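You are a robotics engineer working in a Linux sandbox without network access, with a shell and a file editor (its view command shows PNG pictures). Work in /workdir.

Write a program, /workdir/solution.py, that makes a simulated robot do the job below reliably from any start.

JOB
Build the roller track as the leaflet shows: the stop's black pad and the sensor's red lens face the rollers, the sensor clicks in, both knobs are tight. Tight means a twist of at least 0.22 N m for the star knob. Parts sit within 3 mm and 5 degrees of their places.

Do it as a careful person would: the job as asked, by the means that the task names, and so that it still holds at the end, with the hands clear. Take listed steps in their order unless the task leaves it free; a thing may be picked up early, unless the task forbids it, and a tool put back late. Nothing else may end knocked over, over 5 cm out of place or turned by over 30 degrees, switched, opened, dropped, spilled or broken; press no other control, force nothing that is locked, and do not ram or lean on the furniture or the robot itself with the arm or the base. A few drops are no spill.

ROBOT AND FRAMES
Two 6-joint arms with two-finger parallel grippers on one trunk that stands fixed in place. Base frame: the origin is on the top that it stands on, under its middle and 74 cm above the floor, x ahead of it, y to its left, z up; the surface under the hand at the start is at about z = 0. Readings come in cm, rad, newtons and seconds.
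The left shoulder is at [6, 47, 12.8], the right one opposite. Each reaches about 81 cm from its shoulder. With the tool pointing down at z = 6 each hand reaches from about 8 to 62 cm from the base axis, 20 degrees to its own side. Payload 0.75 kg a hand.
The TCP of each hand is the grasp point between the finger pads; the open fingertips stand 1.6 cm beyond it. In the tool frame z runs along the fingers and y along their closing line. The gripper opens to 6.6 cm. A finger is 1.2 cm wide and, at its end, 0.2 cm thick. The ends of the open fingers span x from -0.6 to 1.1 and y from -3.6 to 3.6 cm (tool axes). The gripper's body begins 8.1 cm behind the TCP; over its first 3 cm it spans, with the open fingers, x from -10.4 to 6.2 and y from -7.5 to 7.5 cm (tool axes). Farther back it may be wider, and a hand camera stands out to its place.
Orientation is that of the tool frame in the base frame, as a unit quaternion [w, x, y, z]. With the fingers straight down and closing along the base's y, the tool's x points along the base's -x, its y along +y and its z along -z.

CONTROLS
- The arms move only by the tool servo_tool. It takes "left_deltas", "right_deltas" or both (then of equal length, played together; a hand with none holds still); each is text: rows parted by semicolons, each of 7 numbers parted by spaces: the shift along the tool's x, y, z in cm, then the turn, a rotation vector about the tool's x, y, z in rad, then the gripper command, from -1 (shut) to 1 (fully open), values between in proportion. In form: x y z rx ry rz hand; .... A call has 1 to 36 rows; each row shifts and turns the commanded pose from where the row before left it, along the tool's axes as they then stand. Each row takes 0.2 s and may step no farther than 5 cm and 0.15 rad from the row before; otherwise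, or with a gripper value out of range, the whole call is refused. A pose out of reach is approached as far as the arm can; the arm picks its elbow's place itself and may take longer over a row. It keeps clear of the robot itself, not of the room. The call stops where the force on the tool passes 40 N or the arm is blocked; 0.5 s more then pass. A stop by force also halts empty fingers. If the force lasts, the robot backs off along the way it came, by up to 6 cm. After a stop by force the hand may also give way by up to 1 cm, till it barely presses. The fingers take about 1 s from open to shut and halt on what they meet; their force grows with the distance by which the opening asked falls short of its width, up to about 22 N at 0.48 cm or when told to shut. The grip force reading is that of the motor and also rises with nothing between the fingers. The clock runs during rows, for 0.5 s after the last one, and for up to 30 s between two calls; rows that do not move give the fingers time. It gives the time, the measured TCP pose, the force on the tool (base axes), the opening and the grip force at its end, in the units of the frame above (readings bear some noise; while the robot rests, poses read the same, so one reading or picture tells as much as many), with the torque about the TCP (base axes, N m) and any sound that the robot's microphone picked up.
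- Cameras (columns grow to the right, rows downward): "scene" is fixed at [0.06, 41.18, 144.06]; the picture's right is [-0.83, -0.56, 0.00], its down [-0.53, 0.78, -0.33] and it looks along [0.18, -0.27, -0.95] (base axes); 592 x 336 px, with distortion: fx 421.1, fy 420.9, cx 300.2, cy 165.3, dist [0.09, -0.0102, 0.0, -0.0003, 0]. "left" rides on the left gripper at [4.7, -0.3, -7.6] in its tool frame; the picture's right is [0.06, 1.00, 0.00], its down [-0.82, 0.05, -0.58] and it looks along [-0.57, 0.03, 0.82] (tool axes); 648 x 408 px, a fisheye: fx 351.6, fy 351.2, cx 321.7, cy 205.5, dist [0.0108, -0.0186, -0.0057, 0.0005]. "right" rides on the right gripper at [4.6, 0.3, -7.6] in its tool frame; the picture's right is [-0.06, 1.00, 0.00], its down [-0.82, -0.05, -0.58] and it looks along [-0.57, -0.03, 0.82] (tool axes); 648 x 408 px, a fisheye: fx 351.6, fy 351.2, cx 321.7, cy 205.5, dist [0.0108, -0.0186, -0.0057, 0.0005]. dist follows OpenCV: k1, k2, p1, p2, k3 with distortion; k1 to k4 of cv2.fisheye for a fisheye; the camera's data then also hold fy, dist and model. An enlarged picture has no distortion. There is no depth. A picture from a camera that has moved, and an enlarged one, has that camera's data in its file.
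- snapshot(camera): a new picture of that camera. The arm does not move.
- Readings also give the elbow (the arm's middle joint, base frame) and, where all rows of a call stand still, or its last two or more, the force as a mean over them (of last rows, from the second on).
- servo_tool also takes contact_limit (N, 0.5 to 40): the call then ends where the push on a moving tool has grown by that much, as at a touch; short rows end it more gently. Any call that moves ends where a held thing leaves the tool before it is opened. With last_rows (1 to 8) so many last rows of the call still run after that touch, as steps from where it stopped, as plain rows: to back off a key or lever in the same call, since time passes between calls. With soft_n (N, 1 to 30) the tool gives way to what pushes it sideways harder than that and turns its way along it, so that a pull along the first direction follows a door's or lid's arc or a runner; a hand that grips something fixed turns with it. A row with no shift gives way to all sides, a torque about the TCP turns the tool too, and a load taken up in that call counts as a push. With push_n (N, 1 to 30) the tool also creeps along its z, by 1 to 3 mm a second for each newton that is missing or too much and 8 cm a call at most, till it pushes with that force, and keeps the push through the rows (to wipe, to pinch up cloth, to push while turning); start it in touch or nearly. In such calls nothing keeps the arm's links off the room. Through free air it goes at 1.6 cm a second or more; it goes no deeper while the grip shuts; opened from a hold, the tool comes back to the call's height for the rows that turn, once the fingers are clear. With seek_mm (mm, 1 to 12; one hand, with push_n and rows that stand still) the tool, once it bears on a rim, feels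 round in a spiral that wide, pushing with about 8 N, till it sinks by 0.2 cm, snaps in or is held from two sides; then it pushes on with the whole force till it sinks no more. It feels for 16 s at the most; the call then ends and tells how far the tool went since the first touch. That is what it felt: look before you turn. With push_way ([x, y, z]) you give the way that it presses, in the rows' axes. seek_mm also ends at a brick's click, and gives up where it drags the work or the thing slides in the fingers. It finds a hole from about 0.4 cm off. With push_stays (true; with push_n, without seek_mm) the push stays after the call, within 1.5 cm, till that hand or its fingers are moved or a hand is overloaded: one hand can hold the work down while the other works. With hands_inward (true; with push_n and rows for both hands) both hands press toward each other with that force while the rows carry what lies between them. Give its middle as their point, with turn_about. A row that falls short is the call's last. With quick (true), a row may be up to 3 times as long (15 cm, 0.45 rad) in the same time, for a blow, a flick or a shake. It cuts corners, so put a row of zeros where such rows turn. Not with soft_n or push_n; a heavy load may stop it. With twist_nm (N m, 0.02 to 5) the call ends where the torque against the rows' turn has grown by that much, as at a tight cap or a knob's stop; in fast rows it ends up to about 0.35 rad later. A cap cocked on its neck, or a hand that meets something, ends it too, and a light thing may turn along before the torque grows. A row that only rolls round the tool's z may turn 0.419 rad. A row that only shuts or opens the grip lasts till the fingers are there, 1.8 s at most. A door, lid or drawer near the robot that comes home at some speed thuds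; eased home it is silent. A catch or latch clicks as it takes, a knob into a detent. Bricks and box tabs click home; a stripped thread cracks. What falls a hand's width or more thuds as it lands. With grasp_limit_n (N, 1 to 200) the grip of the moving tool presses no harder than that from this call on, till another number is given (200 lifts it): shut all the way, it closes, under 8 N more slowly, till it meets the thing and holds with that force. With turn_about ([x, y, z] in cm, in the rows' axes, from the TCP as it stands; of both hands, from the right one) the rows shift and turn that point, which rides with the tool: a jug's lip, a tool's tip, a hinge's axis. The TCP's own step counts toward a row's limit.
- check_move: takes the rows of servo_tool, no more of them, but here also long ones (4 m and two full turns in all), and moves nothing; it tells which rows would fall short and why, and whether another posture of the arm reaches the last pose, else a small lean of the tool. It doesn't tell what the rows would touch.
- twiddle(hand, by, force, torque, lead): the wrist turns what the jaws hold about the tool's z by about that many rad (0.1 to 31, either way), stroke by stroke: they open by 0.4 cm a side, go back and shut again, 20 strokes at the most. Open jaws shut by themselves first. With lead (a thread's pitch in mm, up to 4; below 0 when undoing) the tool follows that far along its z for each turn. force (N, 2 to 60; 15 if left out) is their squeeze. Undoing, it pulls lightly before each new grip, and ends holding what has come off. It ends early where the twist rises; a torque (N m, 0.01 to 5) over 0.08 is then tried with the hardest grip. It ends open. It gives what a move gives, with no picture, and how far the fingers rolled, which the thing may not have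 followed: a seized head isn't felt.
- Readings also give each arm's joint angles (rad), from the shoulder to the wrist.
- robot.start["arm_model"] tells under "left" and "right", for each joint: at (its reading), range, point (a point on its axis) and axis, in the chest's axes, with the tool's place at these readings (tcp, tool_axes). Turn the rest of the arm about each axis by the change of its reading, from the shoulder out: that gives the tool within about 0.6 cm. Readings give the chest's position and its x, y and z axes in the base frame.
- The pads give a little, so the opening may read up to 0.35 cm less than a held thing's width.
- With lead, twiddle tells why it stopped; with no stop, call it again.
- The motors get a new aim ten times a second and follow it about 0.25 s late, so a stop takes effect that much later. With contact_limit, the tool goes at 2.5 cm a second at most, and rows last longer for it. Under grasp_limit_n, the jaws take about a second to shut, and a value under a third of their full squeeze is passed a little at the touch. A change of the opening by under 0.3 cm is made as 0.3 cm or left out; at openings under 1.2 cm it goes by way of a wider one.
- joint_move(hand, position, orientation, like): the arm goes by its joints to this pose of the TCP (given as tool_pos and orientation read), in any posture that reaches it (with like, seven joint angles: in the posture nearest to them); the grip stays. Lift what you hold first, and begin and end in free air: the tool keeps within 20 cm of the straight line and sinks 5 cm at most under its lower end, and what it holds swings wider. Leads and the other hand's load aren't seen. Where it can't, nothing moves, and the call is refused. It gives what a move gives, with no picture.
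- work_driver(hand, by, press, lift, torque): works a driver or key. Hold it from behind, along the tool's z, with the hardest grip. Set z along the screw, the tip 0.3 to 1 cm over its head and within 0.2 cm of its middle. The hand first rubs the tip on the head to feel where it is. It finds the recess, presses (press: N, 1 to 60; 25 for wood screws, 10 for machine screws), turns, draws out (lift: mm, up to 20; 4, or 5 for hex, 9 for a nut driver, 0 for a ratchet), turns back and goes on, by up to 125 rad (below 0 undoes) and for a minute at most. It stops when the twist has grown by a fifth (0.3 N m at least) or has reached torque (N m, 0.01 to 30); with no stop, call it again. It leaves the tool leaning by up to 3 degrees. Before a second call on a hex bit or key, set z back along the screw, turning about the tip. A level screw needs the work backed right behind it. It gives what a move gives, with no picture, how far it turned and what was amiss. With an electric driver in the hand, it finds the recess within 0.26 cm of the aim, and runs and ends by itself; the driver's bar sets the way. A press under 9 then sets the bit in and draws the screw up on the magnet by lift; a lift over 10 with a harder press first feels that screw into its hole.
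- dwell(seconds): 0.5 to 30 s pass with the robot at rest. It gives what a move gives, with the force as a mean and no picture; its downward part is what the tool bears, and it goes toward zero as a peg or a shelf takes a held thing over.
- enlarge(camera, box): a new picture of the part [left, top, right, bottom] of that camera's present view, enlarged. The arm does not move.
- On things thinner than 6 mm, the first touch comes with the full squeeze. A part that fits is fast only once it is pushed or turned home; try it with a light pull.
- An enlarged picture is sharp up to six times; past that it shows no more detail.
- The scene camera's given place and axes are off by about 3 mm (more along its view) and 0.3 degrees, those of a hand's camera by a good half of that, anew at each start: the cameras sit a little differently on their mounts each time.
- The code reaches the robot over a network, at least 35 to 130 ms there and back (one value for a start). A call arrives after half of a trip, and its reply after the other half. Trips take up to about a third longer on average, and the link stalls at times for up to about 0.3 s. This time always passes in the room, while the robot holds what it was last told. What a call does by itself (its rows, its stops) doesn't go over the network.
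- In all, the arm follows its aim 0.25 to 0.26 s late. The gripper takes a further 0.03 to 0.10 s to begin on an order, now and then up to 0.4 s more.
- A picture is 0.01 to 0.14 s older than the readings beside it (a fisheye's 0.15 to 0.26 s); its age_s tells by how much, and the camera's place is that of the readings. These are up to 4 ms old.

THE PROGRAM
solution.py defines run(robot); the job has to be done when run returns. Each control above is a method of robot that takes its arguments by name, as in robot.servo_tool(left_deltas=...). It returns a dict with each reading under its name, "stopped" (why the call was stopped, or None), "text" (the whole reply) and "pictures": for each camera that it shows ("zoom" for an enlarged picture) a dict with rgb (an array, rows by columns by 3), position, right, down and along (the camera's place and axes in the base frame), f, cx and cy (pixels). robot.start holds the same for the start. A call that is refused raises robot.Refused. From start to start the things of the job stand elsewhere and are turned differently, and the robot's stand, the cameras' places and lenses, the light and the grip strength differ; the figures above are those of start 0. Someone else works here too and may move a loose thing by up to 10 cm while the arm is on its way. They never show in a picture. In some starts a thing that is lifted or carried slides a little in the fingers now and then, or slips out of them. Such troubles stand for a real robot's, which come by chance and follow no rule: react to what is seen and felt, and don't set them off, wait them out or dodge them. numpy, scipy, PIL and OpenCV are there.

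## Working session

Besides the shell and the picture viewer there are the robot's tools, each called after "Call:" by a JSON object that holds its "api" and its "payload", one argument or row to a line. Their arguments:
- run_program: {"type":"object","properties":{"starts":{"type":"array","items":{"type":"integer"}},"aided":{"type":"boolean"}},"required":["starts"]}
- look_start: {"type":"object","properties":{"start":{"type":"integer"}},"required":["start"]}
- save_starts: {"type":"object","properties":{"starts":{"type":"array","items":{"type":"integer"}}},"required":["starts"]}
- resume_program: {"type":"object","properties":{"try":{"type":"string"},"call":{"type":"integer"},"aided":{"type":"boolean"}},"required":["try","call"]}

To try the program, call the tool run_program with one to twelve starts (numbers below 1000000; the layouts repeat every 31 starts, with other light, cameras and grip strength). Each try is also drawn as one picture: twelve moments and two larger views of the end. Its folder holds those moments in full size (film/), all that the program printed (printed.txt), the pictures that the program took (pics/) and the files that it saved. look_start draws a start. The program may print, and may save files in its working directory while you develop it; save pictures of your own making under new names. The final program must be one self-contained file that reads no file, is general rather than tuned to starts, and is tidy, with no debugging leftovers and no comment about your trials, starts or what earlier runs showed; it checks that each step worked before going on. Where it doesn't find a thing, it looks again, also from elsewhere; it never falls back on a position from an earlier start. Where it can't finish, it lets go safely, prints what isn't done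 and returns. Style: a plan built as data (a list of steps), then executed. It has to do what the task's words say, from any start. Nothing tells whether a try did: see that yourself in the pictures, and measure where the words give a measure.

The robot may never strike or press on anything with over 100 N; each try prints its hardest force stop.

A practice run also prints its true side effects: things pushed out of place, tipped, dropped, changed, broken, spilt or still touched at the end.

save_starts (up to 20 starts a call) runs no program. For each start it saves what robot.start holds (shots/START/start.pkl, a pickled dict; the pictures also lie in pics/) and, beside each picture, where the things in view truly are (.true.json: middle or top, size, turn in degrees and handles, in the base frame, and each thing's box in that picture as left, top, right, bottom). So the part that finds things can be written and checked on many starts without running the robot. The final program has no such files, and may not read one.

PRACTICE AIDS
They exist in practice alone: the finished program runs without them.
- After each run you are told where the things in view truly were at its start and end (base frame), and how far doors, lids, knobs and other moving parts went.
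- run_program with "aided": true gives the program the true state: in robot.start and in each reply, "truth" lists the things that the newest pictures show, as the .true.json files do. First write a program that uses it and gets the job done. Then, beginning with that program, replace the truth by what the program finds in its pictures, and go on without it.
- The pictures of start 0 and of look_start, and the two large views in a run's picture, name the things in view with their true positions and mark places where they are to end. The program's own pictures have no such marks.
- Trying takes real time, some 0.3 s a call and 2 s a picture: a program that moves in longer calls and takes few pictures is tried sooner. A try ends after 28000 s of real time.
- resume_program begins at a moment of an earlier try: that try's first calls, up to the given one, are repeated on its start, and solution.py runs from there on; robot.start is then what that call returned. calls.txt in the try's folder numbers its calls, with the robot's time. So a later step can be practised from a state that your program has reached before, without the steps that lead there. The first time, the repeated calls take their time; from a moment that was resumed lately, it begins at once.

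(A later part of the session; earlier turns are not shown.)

View /workdir/pics/b.png

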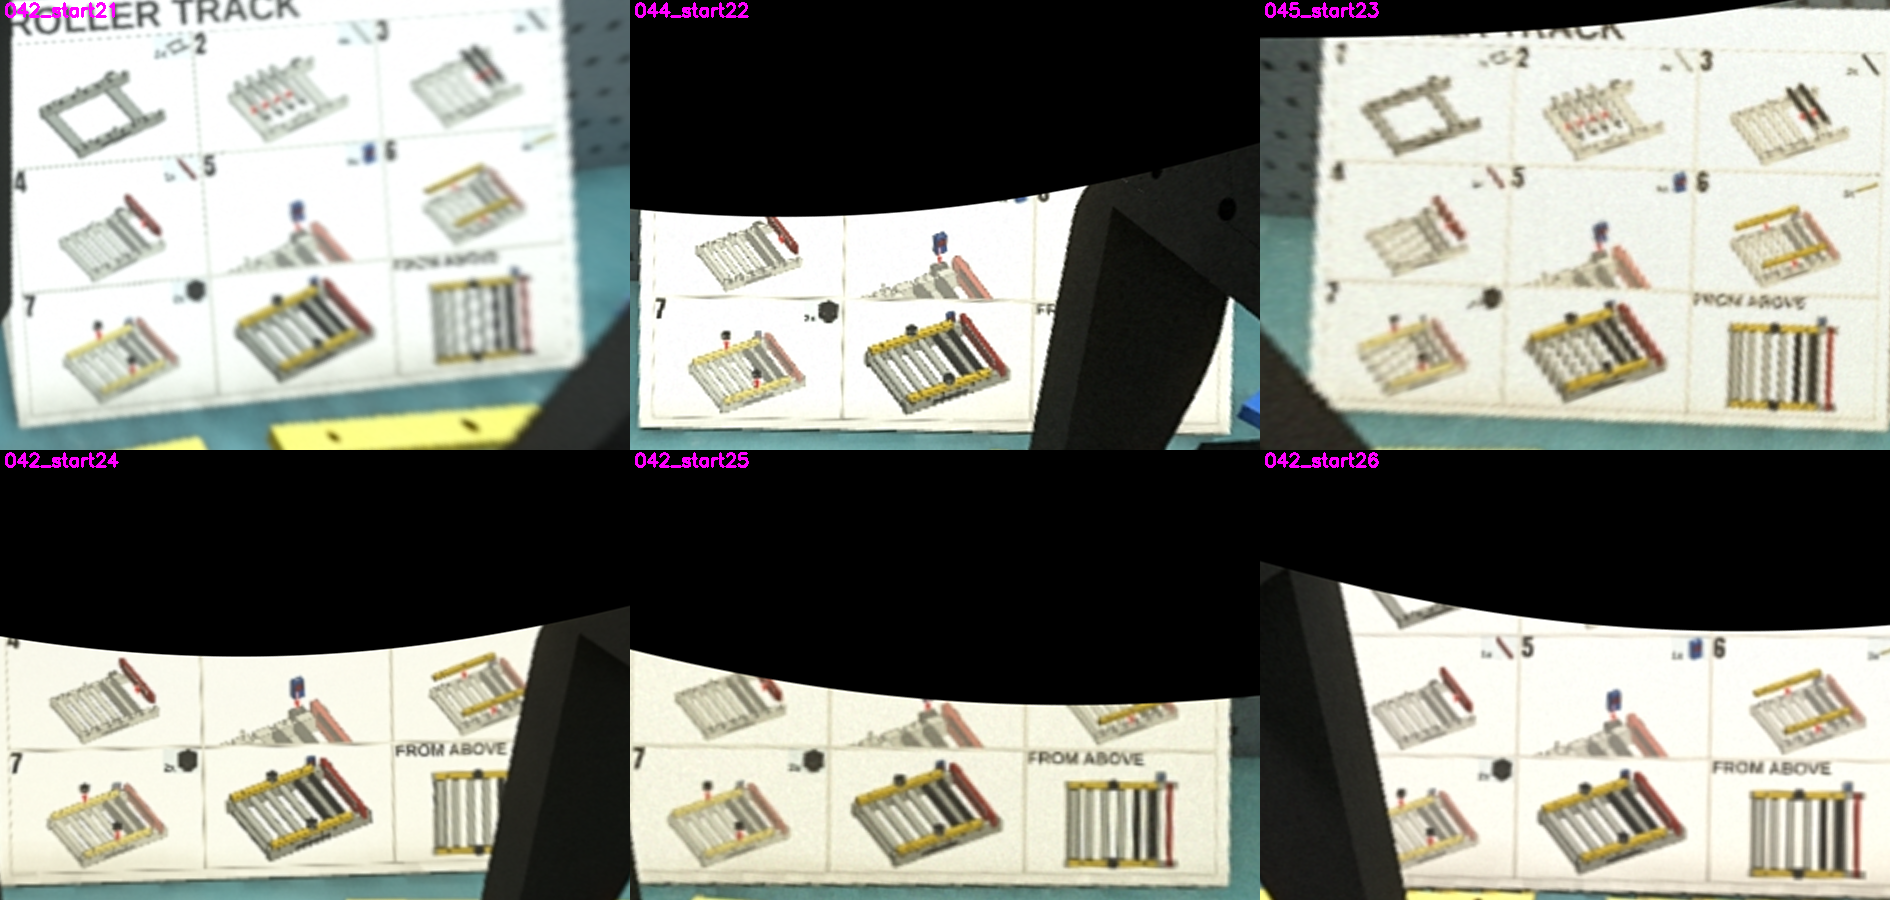

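View /workdir/pics/a.png

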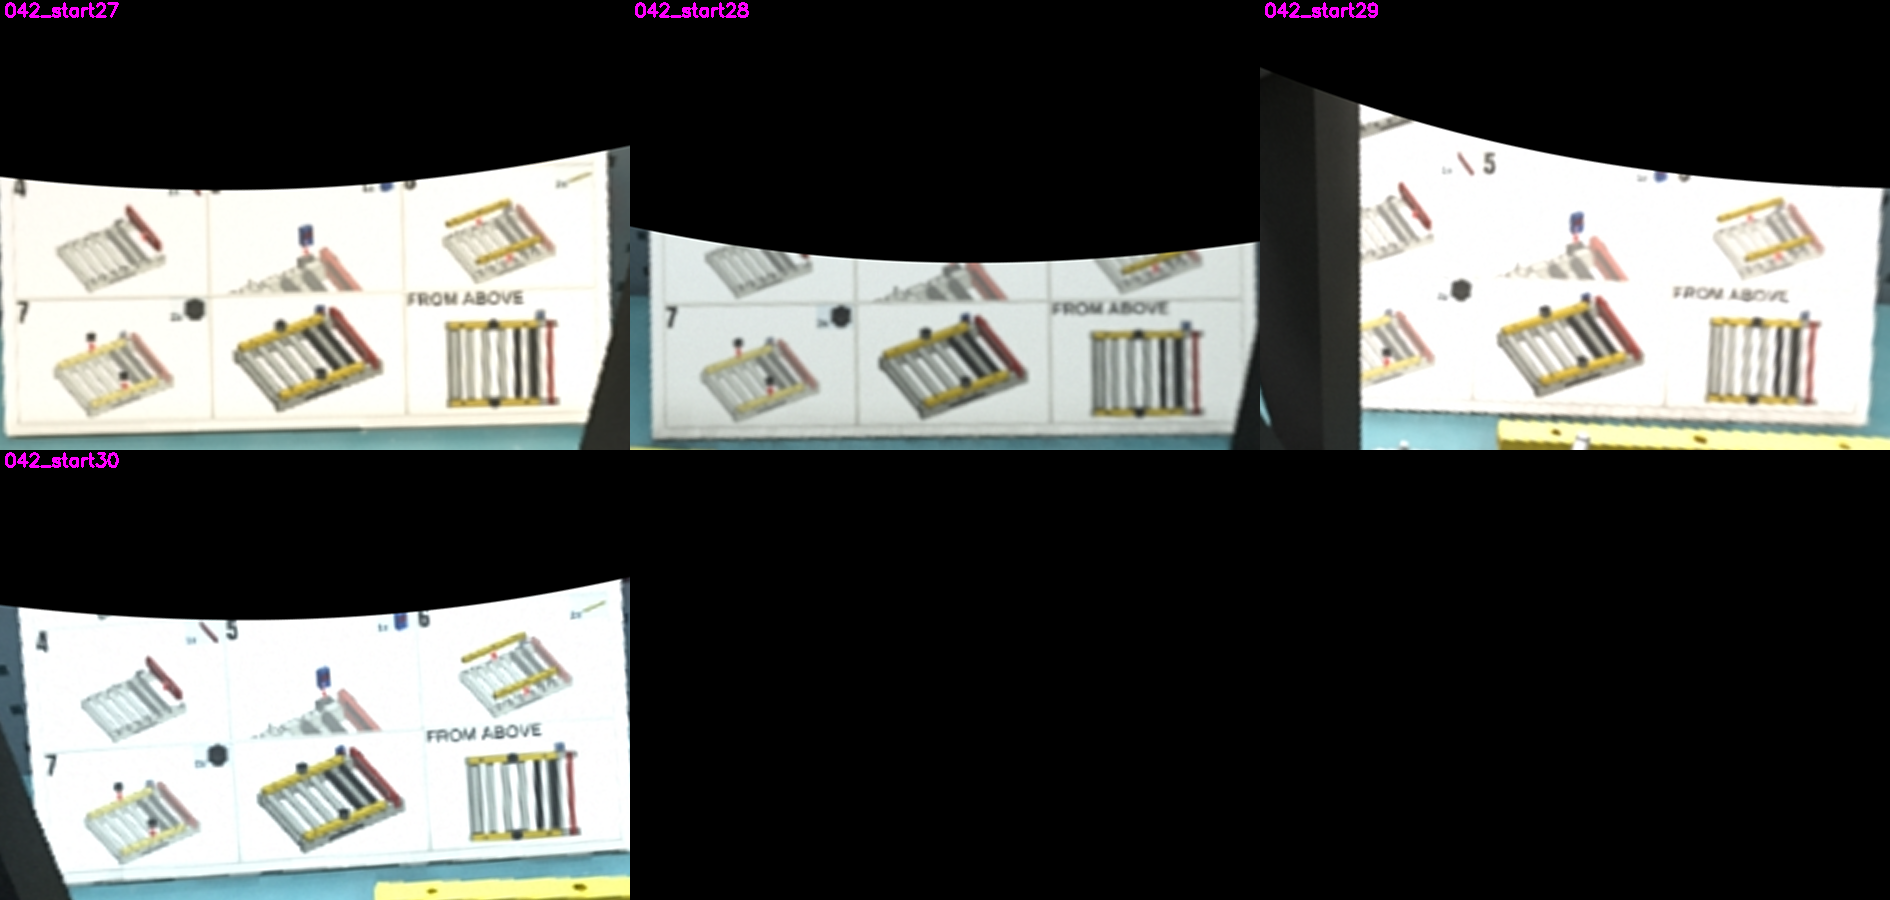

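Call:
{"api": "run_program", "payload": {
  "starts": [218,219,221,222,223,225,226,227]
}}

```text
start 218: the program ran to its end; ended at 1363 s after 766 calls; force stops 0; side effects: none; picture: runs/048_start218/film.png
truly, at the start (base frame, cm): track frame middle [27.0, 3.8, 3.2], turned -3.0 degrees; steel roller middle [34.8, 34.6, 2.2], turned -89.0 degrees; steel roller middle [36.0, -18.1, 2.2], turned -89.0 degrees; steel roller middle [35.1, 23.4, 2.2], turned -89.0 degrees; steel roller middle [36.1, -29.3, 2.2], turned -89.0 degrees; brake roller middle [35.0, 29.0, 2.2], turned -89.0 degrees; brake roller middle [36.0, -23.7, 2.2], turned -89.0 degrees; end stop middle [40.6, -46.9, 2.5], turned -171.0 degrees; guide rail middle [54.6, 44.0, 0.8], turned -7.0 degrees; guide rail middle [51.9, -15.6, 0.8], turned 93.0 degrees; star knob middle [53.7, 33.6, 1.3], turned -86.0 degrees; star knob middle [53.2, 25.2, 1.3], turned 102.0 degrees; photo sensor middle [61.9, -34.9, 1.0], turned 66.0 degrees; roller cradle middle [36.0, -23.7, 1.3], turned -89.0 degrees; roller cradle middle [35.0, 28.9, 1.3], turned -89.0 degrees; leaflet middle [68.7, 5.3, 13.3], turned -92.0 degrees
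truly, at the end (base frame, cm): track frame middle [27.0, 3.7, 3.2], turned -3.0 degrees; steel roller middle [22.3, 2.6, 3.4], turned 177.0 degrees; steel roller middle [17.8, 2.9, 3.4], turned -3.0 degrees; steel roller middle [13.2, 3.1, 3.4], turned 177.0 degrees; steel roller middle [26.9, 2.4, 3.4], turned 177.0 degrees; brake roller middle [36.1, 1.9, 3.4], turned 177.0 degrees; brake roller middle [31.6, 2.1, 3.4], turned -3.0 degrees; end stop middle [40.7, 1.5, 3.9], turned -3.0 degrees; guide rail middle [24.0, -8.9, 4.9], turned 176.0 degrees; guide rail middle [25.3, 13.8, 4.9], turned -3.0 degrees; star knob middle [24.0, -8.9, 6.9], turned -158.0 degrees; star knob middle [25.3, 13.8, 6.9], turned -170.0 degrees; photo sensor middle [39.1, 16.0, 4.3], turned -3.0 degrees; roller cradle middle [35.0, 28.9, 1.3], turned -89.0 degrees; roller cradle middle [36.1, -23.7, 1.3], turned -89.0 degrees
steel roller in slot 4: the end stop is not where it was
The roller track is built.

start 219: the program ran to its end; ended at 1119 s after 665 calls; force stops 0; side effects: none; picture: runs/048_start219/film.png
truly, at the start (base frame, cm): track frame middle [29.1, 2.5, 3.2], turned -89.0 degrees; steel roller middle [32.1, 35.8, 2.2], turned -85.0 degrees; steel roller middle [28.3, -23.0, 2.2], turned -96.0 degrees; steel roller middle [33.1, 24.6, 2.2], turned -85.0 degrees; steel roller middle [27.3, -34.1, 2.2], turned -96.0 degrees; brake roller middle [32.6, 30.2, 2.2], turned -85.0 degrees; brake roller middle [27.8, -28.5, 2.2], turned -96.0 degrees; end stop middle [38.6, -41.2, 2.5], turned 92.0 degrees; guide rail middle [50.8, 29.0, 0.8], turned -84.0 degrees; guide rail middle [48.7, -12.3, 0.8], turned -98.0 degrees; star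 knob middle [34.7, 47.3, 1.3], turned 57.0 degrees; star knob middle [60.6, 30.1, 1.3], turned -120.0 degrees; photo sensor middle [47.9, -35.2, 1.0], turned 100.0 degrees; roller cradle middle [27.8, -28.6, 1.3], turned -96.0 degrees; roller cradle middle [32.6, 30.1, 1.3], turned -85.0 degrees; leaflet middle [67.7, 1.2, 13.3], turned -89.0 degrees
truly, at the end (base frame, cm): track frame middle [29.1, 2.5, 3.2], turned -89.0 degrees; steel roller middle [27.6, 11.6, 3.4], turned 91.0 degrees; steel roller middle [27.5, 7.1, 3.4], turned -89.0 degrees; steel roller middle [27.5, 16.2, 3.4], turned -89.0 degrees; steel roller middle [27.6, 2.5, 3.4], turned -89.0 degrees; brake roller middle [27.8, -6.7, 3.4], turned 91.0 degrees; brake roller middle [27.7, -2.1, 3.4], turned 91.0 degrees; end stop middle [27.9, -11.4, 3.9], turned -89.0 degrees; guide rail middle [16.2, 4.5, 4.9], turned -89.0 degrees; guide rail middle [39.0, 5.0, 4.9], turned -89.0 degrees; star knob middle [16.2, 4.6, 6.9], turned 117.0 degrees; star knob middle [39.0, 5.0, 6.9], turned -33.0 degrees; photo sensor middle [42.3, -8.7, 4.3], turned -89.0 degrees; roller cradle middle [32.6, 30.2, 1.3], turned -85.0 degrees; roller cradle middle [27.8, -28.7, 1.3], turned -95.0 degrees
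The roller track is built.

start 221: the program ran to its end; ended at 1202 s after 623 calls; force stops 0; side effects: none; picture: runs/048_start221/film.png
truly, at the start (base frame, cm): track frame middle [27.4, -6.7, 3.2], turned -162.0 degrees; steel roller middle [23.0, 27.3, 2.2], turned -90.0 degrees; steel roller middle [35.2, -31.7, 2.2], turned -83.0 degrees; steel roller middle [22.9, 16.1, 2.2], turned -90.0 degrees; steel roller middle [36.5, -42.9, 2.2], turned -83.0 degrees; brake roller middle [22.9, 21.7, 2.2], turned -90.0 degrees; brake roller middle [35.8, -37.3, 2.2], turned -83.0 degrees; end stop middle [30.6, -55.2, 2.5], turned 78.0 degrees; guide rail middle [54.0, 15.2, 0.8], turned -86.0 degrees; guide rail middle [53.3, -24.8, 0.8], turned -85.0 degrees; star knob middle [48.6, 42.8, 1.3], turned 67.0 degrees; star knob middle [38.5, 41.8, 1.3], turned 121.0 degrees; photo sensor middle [64.5, -35.4, 1.0], turned -84.0 degrees; roller cradle middle [35.8, -37.4, 1.3], turned -83.0 degrees; roller cradle middle [22.9, 21.6, 1.3], turned -90.0 degrees; leaflet middle [68.6, -6.4, 13.3], turned -93.0 degrees
truly, at the end (base frame, cm): track frame middle [27.3, -6.7, 3.2], turned -162.0 degrees; steel roller middle [31.2, -3.8, 3.4], turned 18.0 degrees; steel roller middle [35.6, -2.4, 3.4], turned 18.0 degrees; steel roller middle [40.0, -0.9, 3.4], turned 18.0 degrees; steel roller middle [26.9, -5.4, 3.4], turned 18.0 degrees; brake roller middle [22.5, -6.7, 3.4], turned -162.0 degrees; brake roller middle [18.1, -8.2, 3.4], turned 18.0 degrees; end stop middle [13.7, -9.6, 3.9], turned -162.0 degrees; guide rail middle [62.9, 29.2, 0.8], turned 168.0 degrees; guide rail middle [32.5, -15.5, 4.9], turned 18.0 degrees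; star knob middle [48.6, 42.8, 1.3], turned 67.0 degrees; star knob middle [38.5, 41.8, 1.3], turned 121.0 degrees; photo sensor middle [20.5, -22.5, 4.3], turned -162.0 degrees; roller cradle middle [35.8, -37.4, 1.3], turned -83.0 degrees; roller cradle middle [22.9, 21.8, 1.3], turned -90.0 degrees
guide rail 2 on its pins: the guide rail does not go in
guide rail 2 on its pins: the guide rail does not go in
guide rail 2 on its pins: the guide rail does not go in
guide rail 2 on its pins: the guide rail does not go in
guide rail 2 on its pins: the guide rail does not go in
guide rail 2 on its pins: the guide rail does not go in
guide rail 2 on its pins: the guide rail does not go in
guide rail 2 on its pins: the guide rail does not go in
guide rail 2 on its pins: the guide rail does not go in
guide rail 2 on its pins: the guide rail does not go in
guide rail 2 on its pins: the guide rail does not go in
guide rail 2 on its pins: the guide rail does not go in
Not done: guide rail 2 on its pins, star knob 1 tight, star knob 2 tight

start 222: the program ran to its end; ended at 1463 s after 838 calls; force stops 0; side effects: none; picture: runs/048_start222/film.png
truly, at the start (base frame, cm): track frame middle [32.1, -6.9, 3.2], turned -94.0 degrees; steel roller middle [35.9, 27.9, 2.2], turned -88.0 degrees; steel roller middle [33.4, -29.2, 2.2], turned -87.0 degrees; steel roller middle [36.4, 16.7, 2.2], turned -88.0 degrees; steel roller middle [34.1, -40.4, 2.2], turned -87.0 degrees; brake roller middle [36.1, 22.3, 2.2], turned -88.0 degrees; brake roller middle [33.7, -34.8, 2.2], turned -87.0 degrees; end stop middle [29.1, -57.7, 2.5], turned 78.0 degrees; guide rail middle [54.4, 11.1, 0.8], turned -91.0 degrees; guide rail middle [50.8,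 -25.8, 0.8], turned -89.0 degrees; star knob middle [36.4, 36.2, 1.3], turned -118.0 degrees; star knob middle [17.7, 33.9, 1.3], turned -91.0 degrees; photo sensor middle [64.3, -34.5, 1.0], turned 50.0 degrees; roller cradle middle [36.1, 22.2, 1.3], turned -88.0 degrees; roller cradle middle [33.7, -34.9, 1.3], turned -87.0 degrees; leaflet middle [67.9, 3.6, 13.3], turned -93.0 degrees
truly, at the end (base frame, cm): track frame middle [32.1, -6.9, 3.2], turned -94.0 degrees; steel roller middle [31.4, 2.3, 3.4], turned 86.0 degrees; steel roller middle [31.0, -2.3, 3.4], turned -94.0 degrees; steel roller middle [31.6, 6.9, 3.4], turned 86.0 degrees; steel roller middle [30.7, -6.8, 3.4], turned 86.0 degrees; brake roller middle [30.1, -16.0, 3.4], turned 86.0 degrees; brake roller middle [30.4, -11.4, 3.4], turned 86.0 degrees; end stop middle [29.6, -20.6, 3.9], turned -94.0 degrees; guide rail middle [42.2, -5.4, 4.9], turned -94.0 degrees; guide rail middle [19.4, -3.7, 4.9], turned -94.0 degrees; star knob middle [42.2, -5.3, 6.9], turned -159.0 degrees; star knob middle [19.4, -3.8, 6.9], turned -129.0 degrees; photo sensor middle [44.2, -19.2, 4.3], turned -94.0 degrees; roller cradle middle [33.7, -34.9, 1.3], turned -86.0 degrees; roller cradle middle [36.1, 22.3, 1.3], turned -88.0 degrees
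sensor clicked in: the sensor is not where it was
The roller track is built.

start 223: the program ran to its end; ended at 11823 s after 3730 calls; force stops 0; side effects: none; picture: runs/048_start223/film.png
truly, at the start (base frame, cm): track frame middle [29.2, 8.7, 3.2], turned -10.0 degrees; steel roller middle [36.5, 43.8, 2.2], turned -96.0 degrees; steel roller middle [30.5, -13.4, 2.2], turned -93.0 degrees; steel roller middle [35.4, 32.6, 2.2], turned -96.0 degrees; steel roller middle [29.8, -24.6, 2.2], turned -93.0 degrees; brake roller middle [36.0, 38.2, 2.2], turned -96.0 degrees; brake roller middle [30.2, -19.0, 2.2], turned -93.0 degrees; end stop middle [27.5, -34.6, 2.5], turned -92.0 degrees; guide rail middle [52.5, 34.4, 0.8], turned 92.0 degrees; guide rail middle [52.3, 0.5, 0.8], turned -97.0 degrees; star knob middle [42.5, 51.2, 1.3], turned -10.0 degrees; star knob middle [59.4, 41.3, 1.3], turned -104.0 degrees; photo sensor middle [51.2, -36.5, 1.0], turned 14.0 degrees; roller cradle middle [30.2, -19.0, 1.3], turned -93.0 degrees; leaflet middle [67.0, 11.9, 13.3], turned -92.0 degrees; roller cradle middle [36.0, 38.1, 1.3], turned -96.0 degrees
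truly, at the end (base frame, cm): track frame middle [29.2, 8.7, 3.2], turned -10.0 degrees; steel roller middle [28.9, 7.3, 3.4], turned 170.0 degrees; steel roller middle [15.4, 9.8, 3.4], turned 170.0 degrees; steel roller middle [19.9, 8.9, 3.4], turned 170.0 degrees; steel roller middle [24.5, 8.2, 3.4], turned -10.0 degrees; brake roller middle [38.0, 5.6, 3.4], turned 170.0 degrees; brake roller middle [33.5, 6.5, 3.4], turned -10.0 degrees; end stop middle [42.6, 4.9, 3.9], turned -10.0 degrees; guide rail middle [52.5, 34.4, 0.8], turned 92.0 degrees; guide rail middle [52.3, 0.5, 0.8], turned -97.0 degrees; star knob middle [42.5, 51.2, 1.3], turned -10.0 degrees; star knob middle [59.4, 41.3, 1.3], turned -104.0 degrees; photo sensor middle [17.0, -41.7, 1.1], turned -10.0 degrees; roller cradle middle [36.0, 38.1, 1.3], turned -96.0 degrees; roller cradle middle [30.2, -19.0, 1.3], turned -93.0 degrees
end stop in its slot: the end stop has slipped out
sensor clicked in: the sensor has slipped out
sensor clicked in: no sensor is to be seen
sensor clicked in: no way is seen to bring the sensor to its place
sensor clicked in: no way is seen to bring the sensor to its place
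sensor clicked in: no way is seen to bring the sensor to its place
sensor clicked in: no way is seen to bring the sensor to its place
sensor clicked in: the right hand has no clear way
sensor clicked in: the right hand has no clear way
sensor clicked in: the right hand has no clear way
Not done: sensor clicked in, guide rail 1 on its pins, guide rail 2 on its pins, star knob 1 tight, star knob 2 tight

start 225: the program ran to its end; ended at 1198 s after 729 calls; force stops 0; side effects: none; picture: runs/048_start225/film.png
truly, at the start (base frame, cm): track frame middle [35.6, 3.7, 3.2], turned -88.0 degrees; steel roller middle [31.6, 37.4, 2.2], turned -87.0 degrees; steel roller middle [24.5, -22.5, 2.2], turned -91.0 degrees; steel roller middle [32.1, 26.2, 2.2], turned -87.0 degrees; steel roller middle [24.4, -33.7, 2.2], turned -91.0 degrees; brake roller middle [31.9, 31.8, 2.2], turned -87.0 degrees; brake roller middle [24.5, -28.1, 2.2], turned -91.0 degrees; end stop middle [41.6, -48.1, 2.5], turned -68.0 degrees; guide rail middle [53.4, 23.9, 0.8], turned -93.0 degrees; guide rail middle [54.0, -6.5, 0.8], turned -95.0 degrees; star knob middle [21.5, 45.5, 1.3], turned -108.0 degrees; star knob middle [43.5, 50.5, 1.3], turned -91.0 degrees; photo sensor middle [61.4, -27.4, 1.0], turned -147.0 degrees; roller cradle middle [24.5, -28.2, 1.3], turned -91.0 degrees; roller cradle middle [31.9, 31.7, 1.3], turned -87.0 degrees; leaflet middle [68.4, 6.1, 13.3], turned -91.0 degrees
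truly, at the end (base frame, cm): track frame middle [35.5, 3.8, 3.2], turned -88.0 degrees; steel roller middle [33.7, 12.9, 3.4], turned -88.0 degrees; steel roller middle [33.8, 8.4, 3.4], turned 92.0 degrees; steel roller middle [33.5, 17.5, 3.4], turned -88.0 degrees; steel roller middle [34.0, 3.8, 3.4], turned 92.0 degrees; brake roller middle [34.3, -5.4, 3.4], turned 92.0 degrees; brake roller middle [34.2, -0.9, 3.4], turned 92.0 degrees; end stop middle [34.7, -10.1, 3.9], turned -88.0 degrees; guide rail middle [22.6, 5.5, 4.9], turned 92.0 degrees; guide rail middle [45.3, 6.5, 4.9], turned -88.0 degrees; star knob middle [22.6, 5.6, 6.9], turned 177.0 degrees; star knob middle [45.4, 6.5, 6.9], turned -31.0 degrees; photo sensor middle [48.9, -7.1, 4.3], turned -88.0 degrees; roller cradle middle [31.9, 31.8, 1.3], turned -87.0 degrees; roller cradle middle [24.5, -28.2, 1.3], turned -91.0 degrees
The roller track is built.

start 226: the program ran to its end; ended at 1061 s after 643 calls; force stops 0; side effects: none; picture: runs/048_start226/film.png
truly, at the start (base frame, cm): track frame middle [33.3, 5.3, 3.2], turned -90.0 degrees; steel roller middle [30.6, 40.2, 2.2], turned -90.0 degrees; steel roller middle [32.7, -19.5, 2.2], turned -88.0 degrees; steel roller middle [30.7, 29.0, 2.2], turned -90.0 degrees; steel roller middle [33.1, -30.7, 2.2], turned -88.0 degrees; brake roller middle [30.7, 34.6, 2.2], turned -90.0 degrees; brake roller middle [32.9, -25.1, 2.2], turned -88.0 degrees; end stop middle [28.4, -45.1, 2.5], turned -125.0 degrees; guide rail middle [58.1, 36.2, 0.8], turned -112.0 degrees; guide rail middle [51.6, 1.0, 0.8], turned -87.0 degrees; star knob middle [35.0, 50.0, 1.3], turned 17.0 degrees; star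 knob middle [44.9, 47.6, 1.3], turned 176.0 degrees; photo sensor middle [51.3, -24.3, 1.0], turned -151.0 degrees; roller cradle middle [32.9, -25.1, 1.3], turned -88.0 degrees; roller cradle middle [30.7, 34.6, 1.3], turned -90.0 degrees; leaflet middle [68.8, 0.0, 13.3], turned -88.0 degrees
truly, at the end (base frame, cm): track frame middle [33.3, 5.3, 3.2], turned -90.0 degrees; steel roller middle [31.8, 14.4, 3.4], turned -90.0 degrees; steel roller middle [31.9, 9.9, 3.4], turned 90.0 degrees; steel roller middle [31.9, 19.0, 3.4], turned -90.0 degrees; steel roller middle [31.8, 5.2, 3.4], turned 90.0 degrees; brake roller middle [31.8, -4.0, 3.4], turned -90.0 degrees; brake roller middle [31.9, 0.7, 3.4], turned -90.0 degrees; end stop middle [31.7, -8.7, 3.9], turned -90.0 degrees; guide rail middle [20.4, 7.5, 4.9], turned -90.0 degrees; guide rail middle [43.3, 7.5, 4.9], turned -90.0 degrees; star knob middle [20.4, 7.5, 6.9], turned 56.0 degrees; star knob middle [43.2, 7.5, 6.9], turned 146.0 degrees; photo sensor middle [46.2, -6.2, 4.3], turned -90.0 degrees; roller cradle middle [30.6, 34.6, 1.3], turned -90.0 degrees; roller cradle middle [32.9, -25.1, 1.3], turned -88.0 degrees
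The roller track is built.

start 227: the program ran to its end; ended at 1239 s after 714 calls; force stops 0; side effects: none; picture: runs/048_start227/film.png
truly, at the start (base frame, cm): track frame middle [34.5, 3.9, 3.2], turned -94.0 degrees; steel roller middle [30.0, 37.1, 2.2], turned -93.0 degrees; steel roller middle [27.0, -19.7, 2.2], turned -96.0 degrees; steel roller middle [29.3, 26.0, 2.2], turned -93.0 degrees; steel roller middle [25.8, -30.8, 2.2], turned -96.0 degrees; brake roller middle [29.6, 31.6, 2.2], turned -93.0 degrees; brake roller middle [26.4, -25.3, 2.2], turned -96.0 degrees; end stop middle [46.5, -39.7, 2.5], turned 169.0 degrees; guide rail middle [55.4, 27.4, 0.8], turned 90.0 degrees; guide rail middle [55.3, -7.1, 0.8], turned -88.0 degrees; star knob middle [52.3, 45.5, 1.3], turned -76.0 degrees; star knob middle [26.2, 53.5, 1.3], turned -8.0 degrees; photo sensor middle [49.3, -19.8, 1.0], turned -137.0 degrees; roller cradle middle [29.6, 31.5, 1.3], turned -93.0 degrees; roller cradle middle [26.4, -25.3, 1.3], turned -96.0 degrees; leaflet middle [69.3, 3.4, 13.3], turned -91.0 degrees
truly, at the end (base frame, cm): track frame middle [34.4, 4.0, 3.2], turned -94.0 degrees; steel roller middle [33.6, 13.2, 3.4], turned -94.0 degrees; steel roller middle [33.3, 8.7, 3.4], turned -94.0 degrees; steel roller middle [33.8, 17.9, 3.4], turned -94.0 degrees; steel roller middle [33.0, 4.1, 3.4], turned 86.0 degrees; brake roller middle [32.3, -5.1, 3.4], turned 86.0 degrees; brake roller middle [32.7, -0.5, 3.4], turned -94.0 degrees; end stop middle [32.0, -9.7, 3.9], turned -94.0 degrees; guide rail middle [21.7, 7.1, 4.9], turned -94.0 degrees; guide rail middle [44.5, 5.6, 4.9], turned -94.0 degrees; star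 knob middle [44.5, 5.6, 6.9], turned -157.0 degrees; star knob middle [21.7, 7.1, 6.9], turned -129.0 degrees; photo sensor middle [46.6, -8.3, 4.3], turned -94.0 degrees; roller cradle middle [29.6, 31.5, 1.3], turned -93.0 degrees; roller cradle middle [26.4, -25.2, 1.3], turned -96.0 degrees
brake roller in slot 5: the brake roller has slipped out
The roller track is built.
```

```bash
cd /workdir && cat runs/048_start221/printed.txt | head -3; awk 'NR>=440 && NR<=500' runs/048_start221/calls.txt | awk '{printf "%s:%s:%s ", $1,$2,$4}'; echo; ls runs/048_start221/pics | grep png | tail -60 | tr '\n' ' '; echo; ls runs/048_start223/pics | grep png | wc -l; cat dev/hooks.py | head -80
```

```text
guide rail 2 on its pins: the guide rail does not go in
guide rail 2 on its pins: the guide rail does not go in
guide rail 2 on its pins: the guide rail does not go in
440:768.0:enlarge 441:768.1:enlarge 442:777.5:servo_tool 443:778.5:servo_tool 444:779.6:servo_tool 445:780.6:servo_tool 446:782.5:servo_tool 447:796.1:servo_tool 448:798.0:servo_tool 449:799.6:servo_tool 450:800.6:joint_move 451:801.8:servo_tool 452:803.0:dwell 453:803.1:snapshot 454:803.2:enlarge 455:803.4:enlarge 456:810.0:servo_tool 457:811.0:servo_tool 458:812.1:servo_tool 459:813.1:servo_tool 460:814.9:servo_tool 461:826.4:servo_tool 462:828.2:servo_tool 463:829.2:joint_move 464:830.5:servo_tool 465:831.6:dwell 466:831.7:snapshot 467:831.9:enlarge 468:832.0:enlarge 469:839.3:servo_tool 470:840.3:servo_tool 471:841.4:servo_tool 472:842.4:servo_tool 473:843.5:servo_tool 474:844.5:servo_tool 475:845.6:servo_tool 476:847.4:servo_tool 477:859.8:servo_tool 478:861.5:servo_tool 479:863.1:servo_tool 480:864.1:joint_move 481:865.4:servo_tool 482:866.5:dwell 483:866.6:snapshot 484:866.8:enlarge 485:866.9:enlarge 486:874.1:servo_tool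 487:875.1:servo_tool 488:876.2:servo_tool 489:877.2:servo_tool 490:878.3:servo_tool 491:879.3:servo_tool 492:880.4:servo_tool 493:882.2:servo_tool 494:896.5:servo_tool 495:898.3:servo_tool 496:900.2:servo_tool 497:901.1:joint_move 498:903.8:servo_tool 499:905.0:dwell 500:905.1:snapshot 
402_zoom.png 403_zoom.png 409_right.png 420_right.png 421_zoom.png 422_zoom.png 426_right.png 430_right.png 435_right.png 441_right.png 442_zoom.png 443_zoom.png 455_right.png 456_zoom.png 457_zoom.png 463_left.png 467_left.png 472_left.png 481_left.png 482_zoom.png 483_zoom.png 486_left.png 487_zoom.png 488_zoom.png 501_left.png 502_zoom.png 503_zoom.png 514_left.png 515_zoom.png 516_zoom.png 532_left.png 533_zoom.png 534_zoom.png 550_left.png 551_zoom.png 552_zoom.png 566_left.png 567_zoom.png 568_zoom.png 572_left.png 573_zoom.png 574_zoom.png 589_left.png 590_zoom.png 591_zoom.png 606_left.png 607_zoom.png 608_zoom.png 622_left.png 623_zoom.png 624_zoom.png 635_left.png 636_zoom.png 637_zoom.png 649_left.png 650_zoom.png 651_zoom.png 661_left.png 662_zoom.png 663_zoom.png 
1241
import os,pickle,time,json
import numpy as np, cv2
np.set_printoptions(precision=2,suppress=True,linewidth=220)
class Dev:
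    def __init__(s,G): s.G=G; s.f=None; s.n=0; s.t=0; s.calls=0; s.pic=0; s.truth={}; s.moves=[]; s.t0=time.time(); s.keep=True
    def log(s,*a):
        if s.f is None: s.f=open('dev.log','w')
        print('%d|%.0f'%(s.calls,s.t),*a,file=s.f,flush=True)
    def called(s,cell,name,args,r):
        s.calls+=1; s.t=r.get('t',s.t); s.cell=cell
        if r.get('pictures'): s.pic+=1
        if s.calls>s.opt.get('most',1e9): s.log('ABORT'); raise SystemExit('dev limit')
        if r.get('truth'): s.truth=r['truth']
        extra=[l for l in r['text'].split('\n') if not l.startswith(('left_','right_','t:','chest','taken','stops so far')) and 'joints allow' not in l and 'times; it has' not in l]
        if extra or r.get('stopped'): s.log('  >>',name,{k:v for k,v in args.items() if 'deltas' not in k},r.get('stopped'),'|'.join(extra)[:500])
    def setback(s,e):
        import traceback
        s.log('SETBACK',e)
        if not isinstance(e,s.G['Setback']):
            s.log('CRASH',traceback.format_exc())
            if s.opt.get('mock'): raise e
    def moved(s,arm,goal,way,run,free,r):
        s.moves.append((arm.name,goal,arm.read,arm.aim,way,run,free,arm.held and arm.held.kind.name,arm.force,s.calls))
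        if len(s.moves)%20==0: s.save()
    def save(s): pickle.dump(s.moves,open('moves.pkl','wb'))
    def err(s,t):
        G=s.G; names={'frame':'track frame','cradle':'roller cradle','sensor':'photo sensor'}
        tr=s.truth['things'] if isinstance(s.truth,dict) and 'things' in s.truth else s.truth
        c=[x for x in tr or [] if isinstance(x,dict) and x.get('name')==names.get(t.kind.name,t.kind.name)]
        if not c: return ''
        p=G['apply'](t.pose,(2.25,1.4,3.2)) if t.kind.name=='frame' else t.centre
        x=min(c,key=lambda x:np.linalg.norm(x['centre']-p)); return 'e'+str(np.round(p-x['centre'],2))
    def fitted(s,cell,eye,things,fit,tag=''):
        G=s.G; s.n+=1; v=fit.view; P=fit.poses; out=[]
        for k,t in enumerate(things):
            d=G['difference'](G['inverse'](fit.start[0])@fit.start[k+1],G['inverse'](P[0])@P[k+1])
            out.append('%s m%.2f n%.0f d%.2f/%.1f %s'%(t.kind.name,fit.match[k],fit.shown[k],np.linalg.norm(d[:3]),np.degrees(np.linalg.norm(d[3:])),s.err(t)))
        s.log('fit#%d'%s.n,tag,eye.name,'z' if not v.fisheye and not any(v.dist) else '','x%.1f'%np.linalg.norm(fit.x),' ; '.join(out))
        im=np.ascontiguousarray(v.rgb).copy()
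        for _,e,_ in fit.edges():
            o,st=e.search(2.5)
            for p,oo,ss in zip(e.pixels,o,st):
                c=(0,255,0) if ss>0 and abs(oo)<1.2 else (255,0,255) if ss==0 else (255,128,0)
                cv2.circle(im,tuple(int(x) for x in p*16),10,c,-1,cv2.LINE_AA,4)
        os.makedirs('fits',exist_ok=True); cv2.imwrite('fits/%03d.jpg'%s.n,im[...,::-1],[1,92])
        if s.keep:
            kinds={id(K.shape):n for n,K in G.items() if isinstance(K,G['Kind'])}; kinds.update({id(S):n for n,S in G.items() if isinstance(S,G['Shape'])}); kinds.update({id(S):k for k,S in G['FINGERS'].items()})
            nm=lambda B:[(kinds[id(a)],b) for a,b in B]
            vv={k:x for k,x in v.__dict__.items() if k not in('image','rgb','camera')}
            pickle.dump(dict(view=vv,png=cv2.imencode('.png',v.rgb)[1],start=fit.start,shapes=[kinds[id(x)] for x in fit.shapes],root=fit.root,x=fit.x,others=nm(fit.others),riders=nm(fit.riders),eye=eye.name,truth=s.truth),open('fits/%03d.pkl'%s.n,'wb'))
    def state(s,cell):
        if s.opt.pop('force',0):
            for g in s.G['GUIDE'].grasps+s.G['SENSOR'].grasps:
                if not (g.askew or g.width>4): g.cost0=g.cost; g.cost+=50
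        for a in cell.arms: s.log(a.name,'off',np.degrees(a.offsets),'sd',np.degrees(np.sqrt(np.diag(cell.belief.covariance)[a.offset_span])),'sag',np.degrees(a.sag),'fr',np.degrees(a.friction))
        for t in cell.things:
            if t.found: s.log('  ',t.kind.name,t.centre,'%.0f'%np.degrees(s.G['heading'](t.pose)),s.err(t))
        s.log('real %.0fs cpu %.0fs pics %d'%(time.time()-s.t0,time.process_time(),s.pic)); s.save()
    def _names(s): return {id(v):k for k,v in s.G.items() if isinstance(v,(s.G['Kind'],s.G['Shape'])) or isinstance(v,type) and v.__module__==s.G['Kind'].__module__}
    def checkpoint(s,cell):
        if s.opt.get('mock'): return
        N=s._names(); N[id(cell.robot)]='robot'
        class P(pickle.Pickler):
            def persistent_id(p,o): return N.get(id(o))
            def reducer_override(p,o):
                if isinstance(o,s.G['View']): return (object.__new__,(type(o),),{k:v for k,v in o.__dict__.items() if k not in('rgb','image')})
                if id(type(o)) in N and not isinstance(o,(type,tuple)): return (object.__new__,(type(o),),o.__dict__)
                return NotImplemented
        os.makedirs('cp',exist_ok=True); P(open('cp/%d.pkl'%s.calls,'wb')).dump(cell)
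    def restore(s,robot):
        if 'resume' not in s.opt: return None
        import glob
        run,call=s.opt['resume']
        class U(pickle.Unpickler):
            def persistent_load(p,n): return robot if n=='robot' else s.G[n]
        s.calls=call; cell=U(open(glob.glob('/workdir/runs/%s/cp/%d.pkl'%(run,call))[0],'rb')).load(); return cell
    def peek(s,cell,arm):
        if s.opt.get('mock') or not s.opt.get('peek'): return
        cell.picture(cell.other(arm).camera,cell.outline([arm.held]))
        tr=s.truth['things'] if isinstance(s.truth,dict) and 'things' in s.truth else s.truth
```

View /workdir/runs/048_start223/film.png

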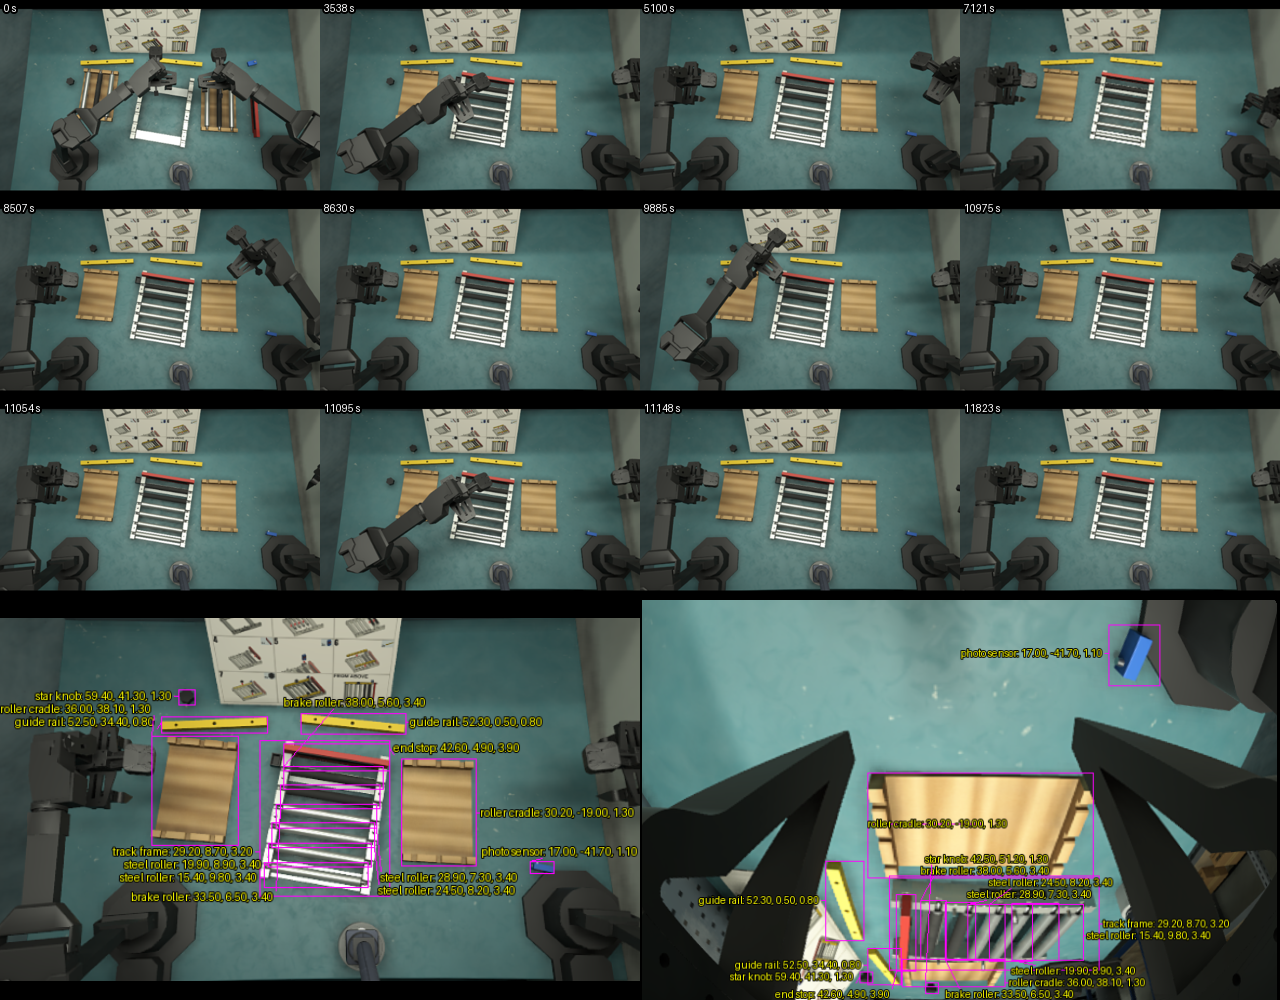

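```bash
cd /workdir/runs/048_start221/pics && python3 - <<'E'
import cv2,numpy as np
fs=['486_left','487_zoom','488_zoom','550_left','551_zoom','552_zoom','661_left','662_zoom','663_zoom']
ims=[]
for f in fs:
    im=cv2.imread(f+'.png'); s=min(640/im.shape[1],420/im.shape[0]); im=cv2.resize(im,None,fx=s,fy=s)
    c=np.zeros((420,640,3),np.uint8); c[:im.shape[0],:im.shape[1]]=im; cv2.putText(c,f,(4,16),0,0.6,(255,0,255),2); ims.append(c)
cv2.imwrite('/workdir/pics/a.png',np.vstack([np.hstack(ims[i:i+3]) for i in range(0,9,3)]))
E
cd /workdir; grep -n "GUIDE" src/b_parts.py; grep -n "def guide" -A32 src/b_parts.py | head -70; grep -n "TRUNK" -A3 src/b_parts.py
```

```text
194:STOP, SENSOR, GUIDE, KNOB = stop_kind(), sensor_kind(), guide_kind(), knob_kind()
149:def guide_kind():
150-    solids = [Solid(box((-12.8, 12.8), (-1, 1), (0, 1.57)), "yellow")]
151-    for x, r in ((-9.2, 0.365), (0, 0.465), (9.2, 0.365)):
152-        solids.append(Solid(lathe([(0, r), (1.57, r)], 2, (x, 0, 0), 16), "top", hole=True))
153-    holds = [g for x in (0, -4.6, 4.6)
154-             for g in grasps((x, 0, 0.9), (0, 1, 0), -UP, range(-40, 41, 10), 2.0, 0.55, abs(x) / 2)]
155-    holds += askew([g for x in (-3, 3) for g in grasps((x, 0, 0.9), (0, 1, 0), -UP, (-30, 0, 30), 2.0, 0.55)], 20)
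156-    passes = [g for x in (4, -4) for y in (1, -1) for g in grasps((x, 0, 0.8), UP, (0, y, 0), (-20, 0, 20), 1.6, 0.3)]
157-    return Kind("guide rail", solids, (0.36, -0.95, 0.4), [pose(), resting(solids, rot_x(np.pi / 2))],
158-                twins=[pose(), HALF_TURN], grasps=holds, passes=passes)
159-
160-
161-def knob_kind():
162-    """It is held between its lobes, or by their tips when it has to be turned over."""
163-    solids = [Solid(lathe([(1.1, 1.55), (2.5, 1.55)]), "black"), Solid(lathe([(0, 1.0), (1.1, 1.0)]), "black")]
164-    sixths = [rot_z(k * np.pi / 3) for k in range(6)]
165-    solids += [Solid(lathe([(1.1, 0.64), (2.5, 0.64)], 2, 1.15 * R[:, 0], 16), "black") for R in sixths]
166-    holds = [g for R in sixths[:3] for g in grasps((0, 0, 1.8), R[:, 1], -UP, (0,), 3.25, 0.7, pad=0)]
167-    holds += [g for R in sixths[:3] for g in grasps((0, 0, 1.8), R[:, 1], -UP, (-45, -30, -15, 15, 30, 45), 3.25, 0.6)]
168-    holds += [g for R in sixths for g in grasps((0, 0, 1.6), R[:, 0], -UP, (42, 48, 90, 135, 170), 3.55, 0.35, 2)]
169-    rests = [pose(), resting(solids, rot_x(np.pi))] + all_ways([resting(solids, rot_x(a * DEG)) for a in (90, 60)], 60)
170-    stands = [pose()] + all_ways([resting(solids, rot_x(np.pi / 2) @ R) for R in sixths], 30)
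171-    return Kind("star knob", solids, (0.27, 0, -0.55), rests, range(0, 60, 20), stands, all_ways([pose()], 30),
172-                [flat(0, 0, 20 * DEG), flat(0, 0, -20 * DEG)], holds, spin=(0, 0, 1), spacing=0.15)
173-
174-
175-def leaflet_kind():
176-    """The sheet on its stand, which leans back along +x."""
177-    solids = [Solid(prism([(-9.6, 0.3), (-9.4, 0.2), (5.55, 26.4), (5.35, 26.5)], (-21, 21)), "paper")]
178-    for k in range(1, 9):
179-        solids.append(Solid(prism([(-9.2 + 1.66 * k, 0), (-9.2 + 1.66 * k, 2.9 * k), (9.6, 0)], (-19, 19))))
180-    return Kind("leaflet", solids, yaws=range(-16, 17, 2), spacing=1.0)
181-
212:TRUNK = Shape([Solid(lathe([(0, 5.5), (5, 5.5)], sides=12)), Solid(lathe([(0, 4.8), (8, 4.8), (13, 3)], sides=12)),
213-               Solid(np.vstack([lathe([(z, 2.3)], 2, (x, 0, 0), 12) for x, z in ((0, 11), (-17, 62))])),
214-               Solid(box((-19, -6), (-6, 6), (62, 77)))]
215-              + [Solid(lathe([(0, r), (h, r)], 2, (6, y, 0), 16)) for y in (47, -47) for r, h in ((11, 3), (9.7, 18))])
```

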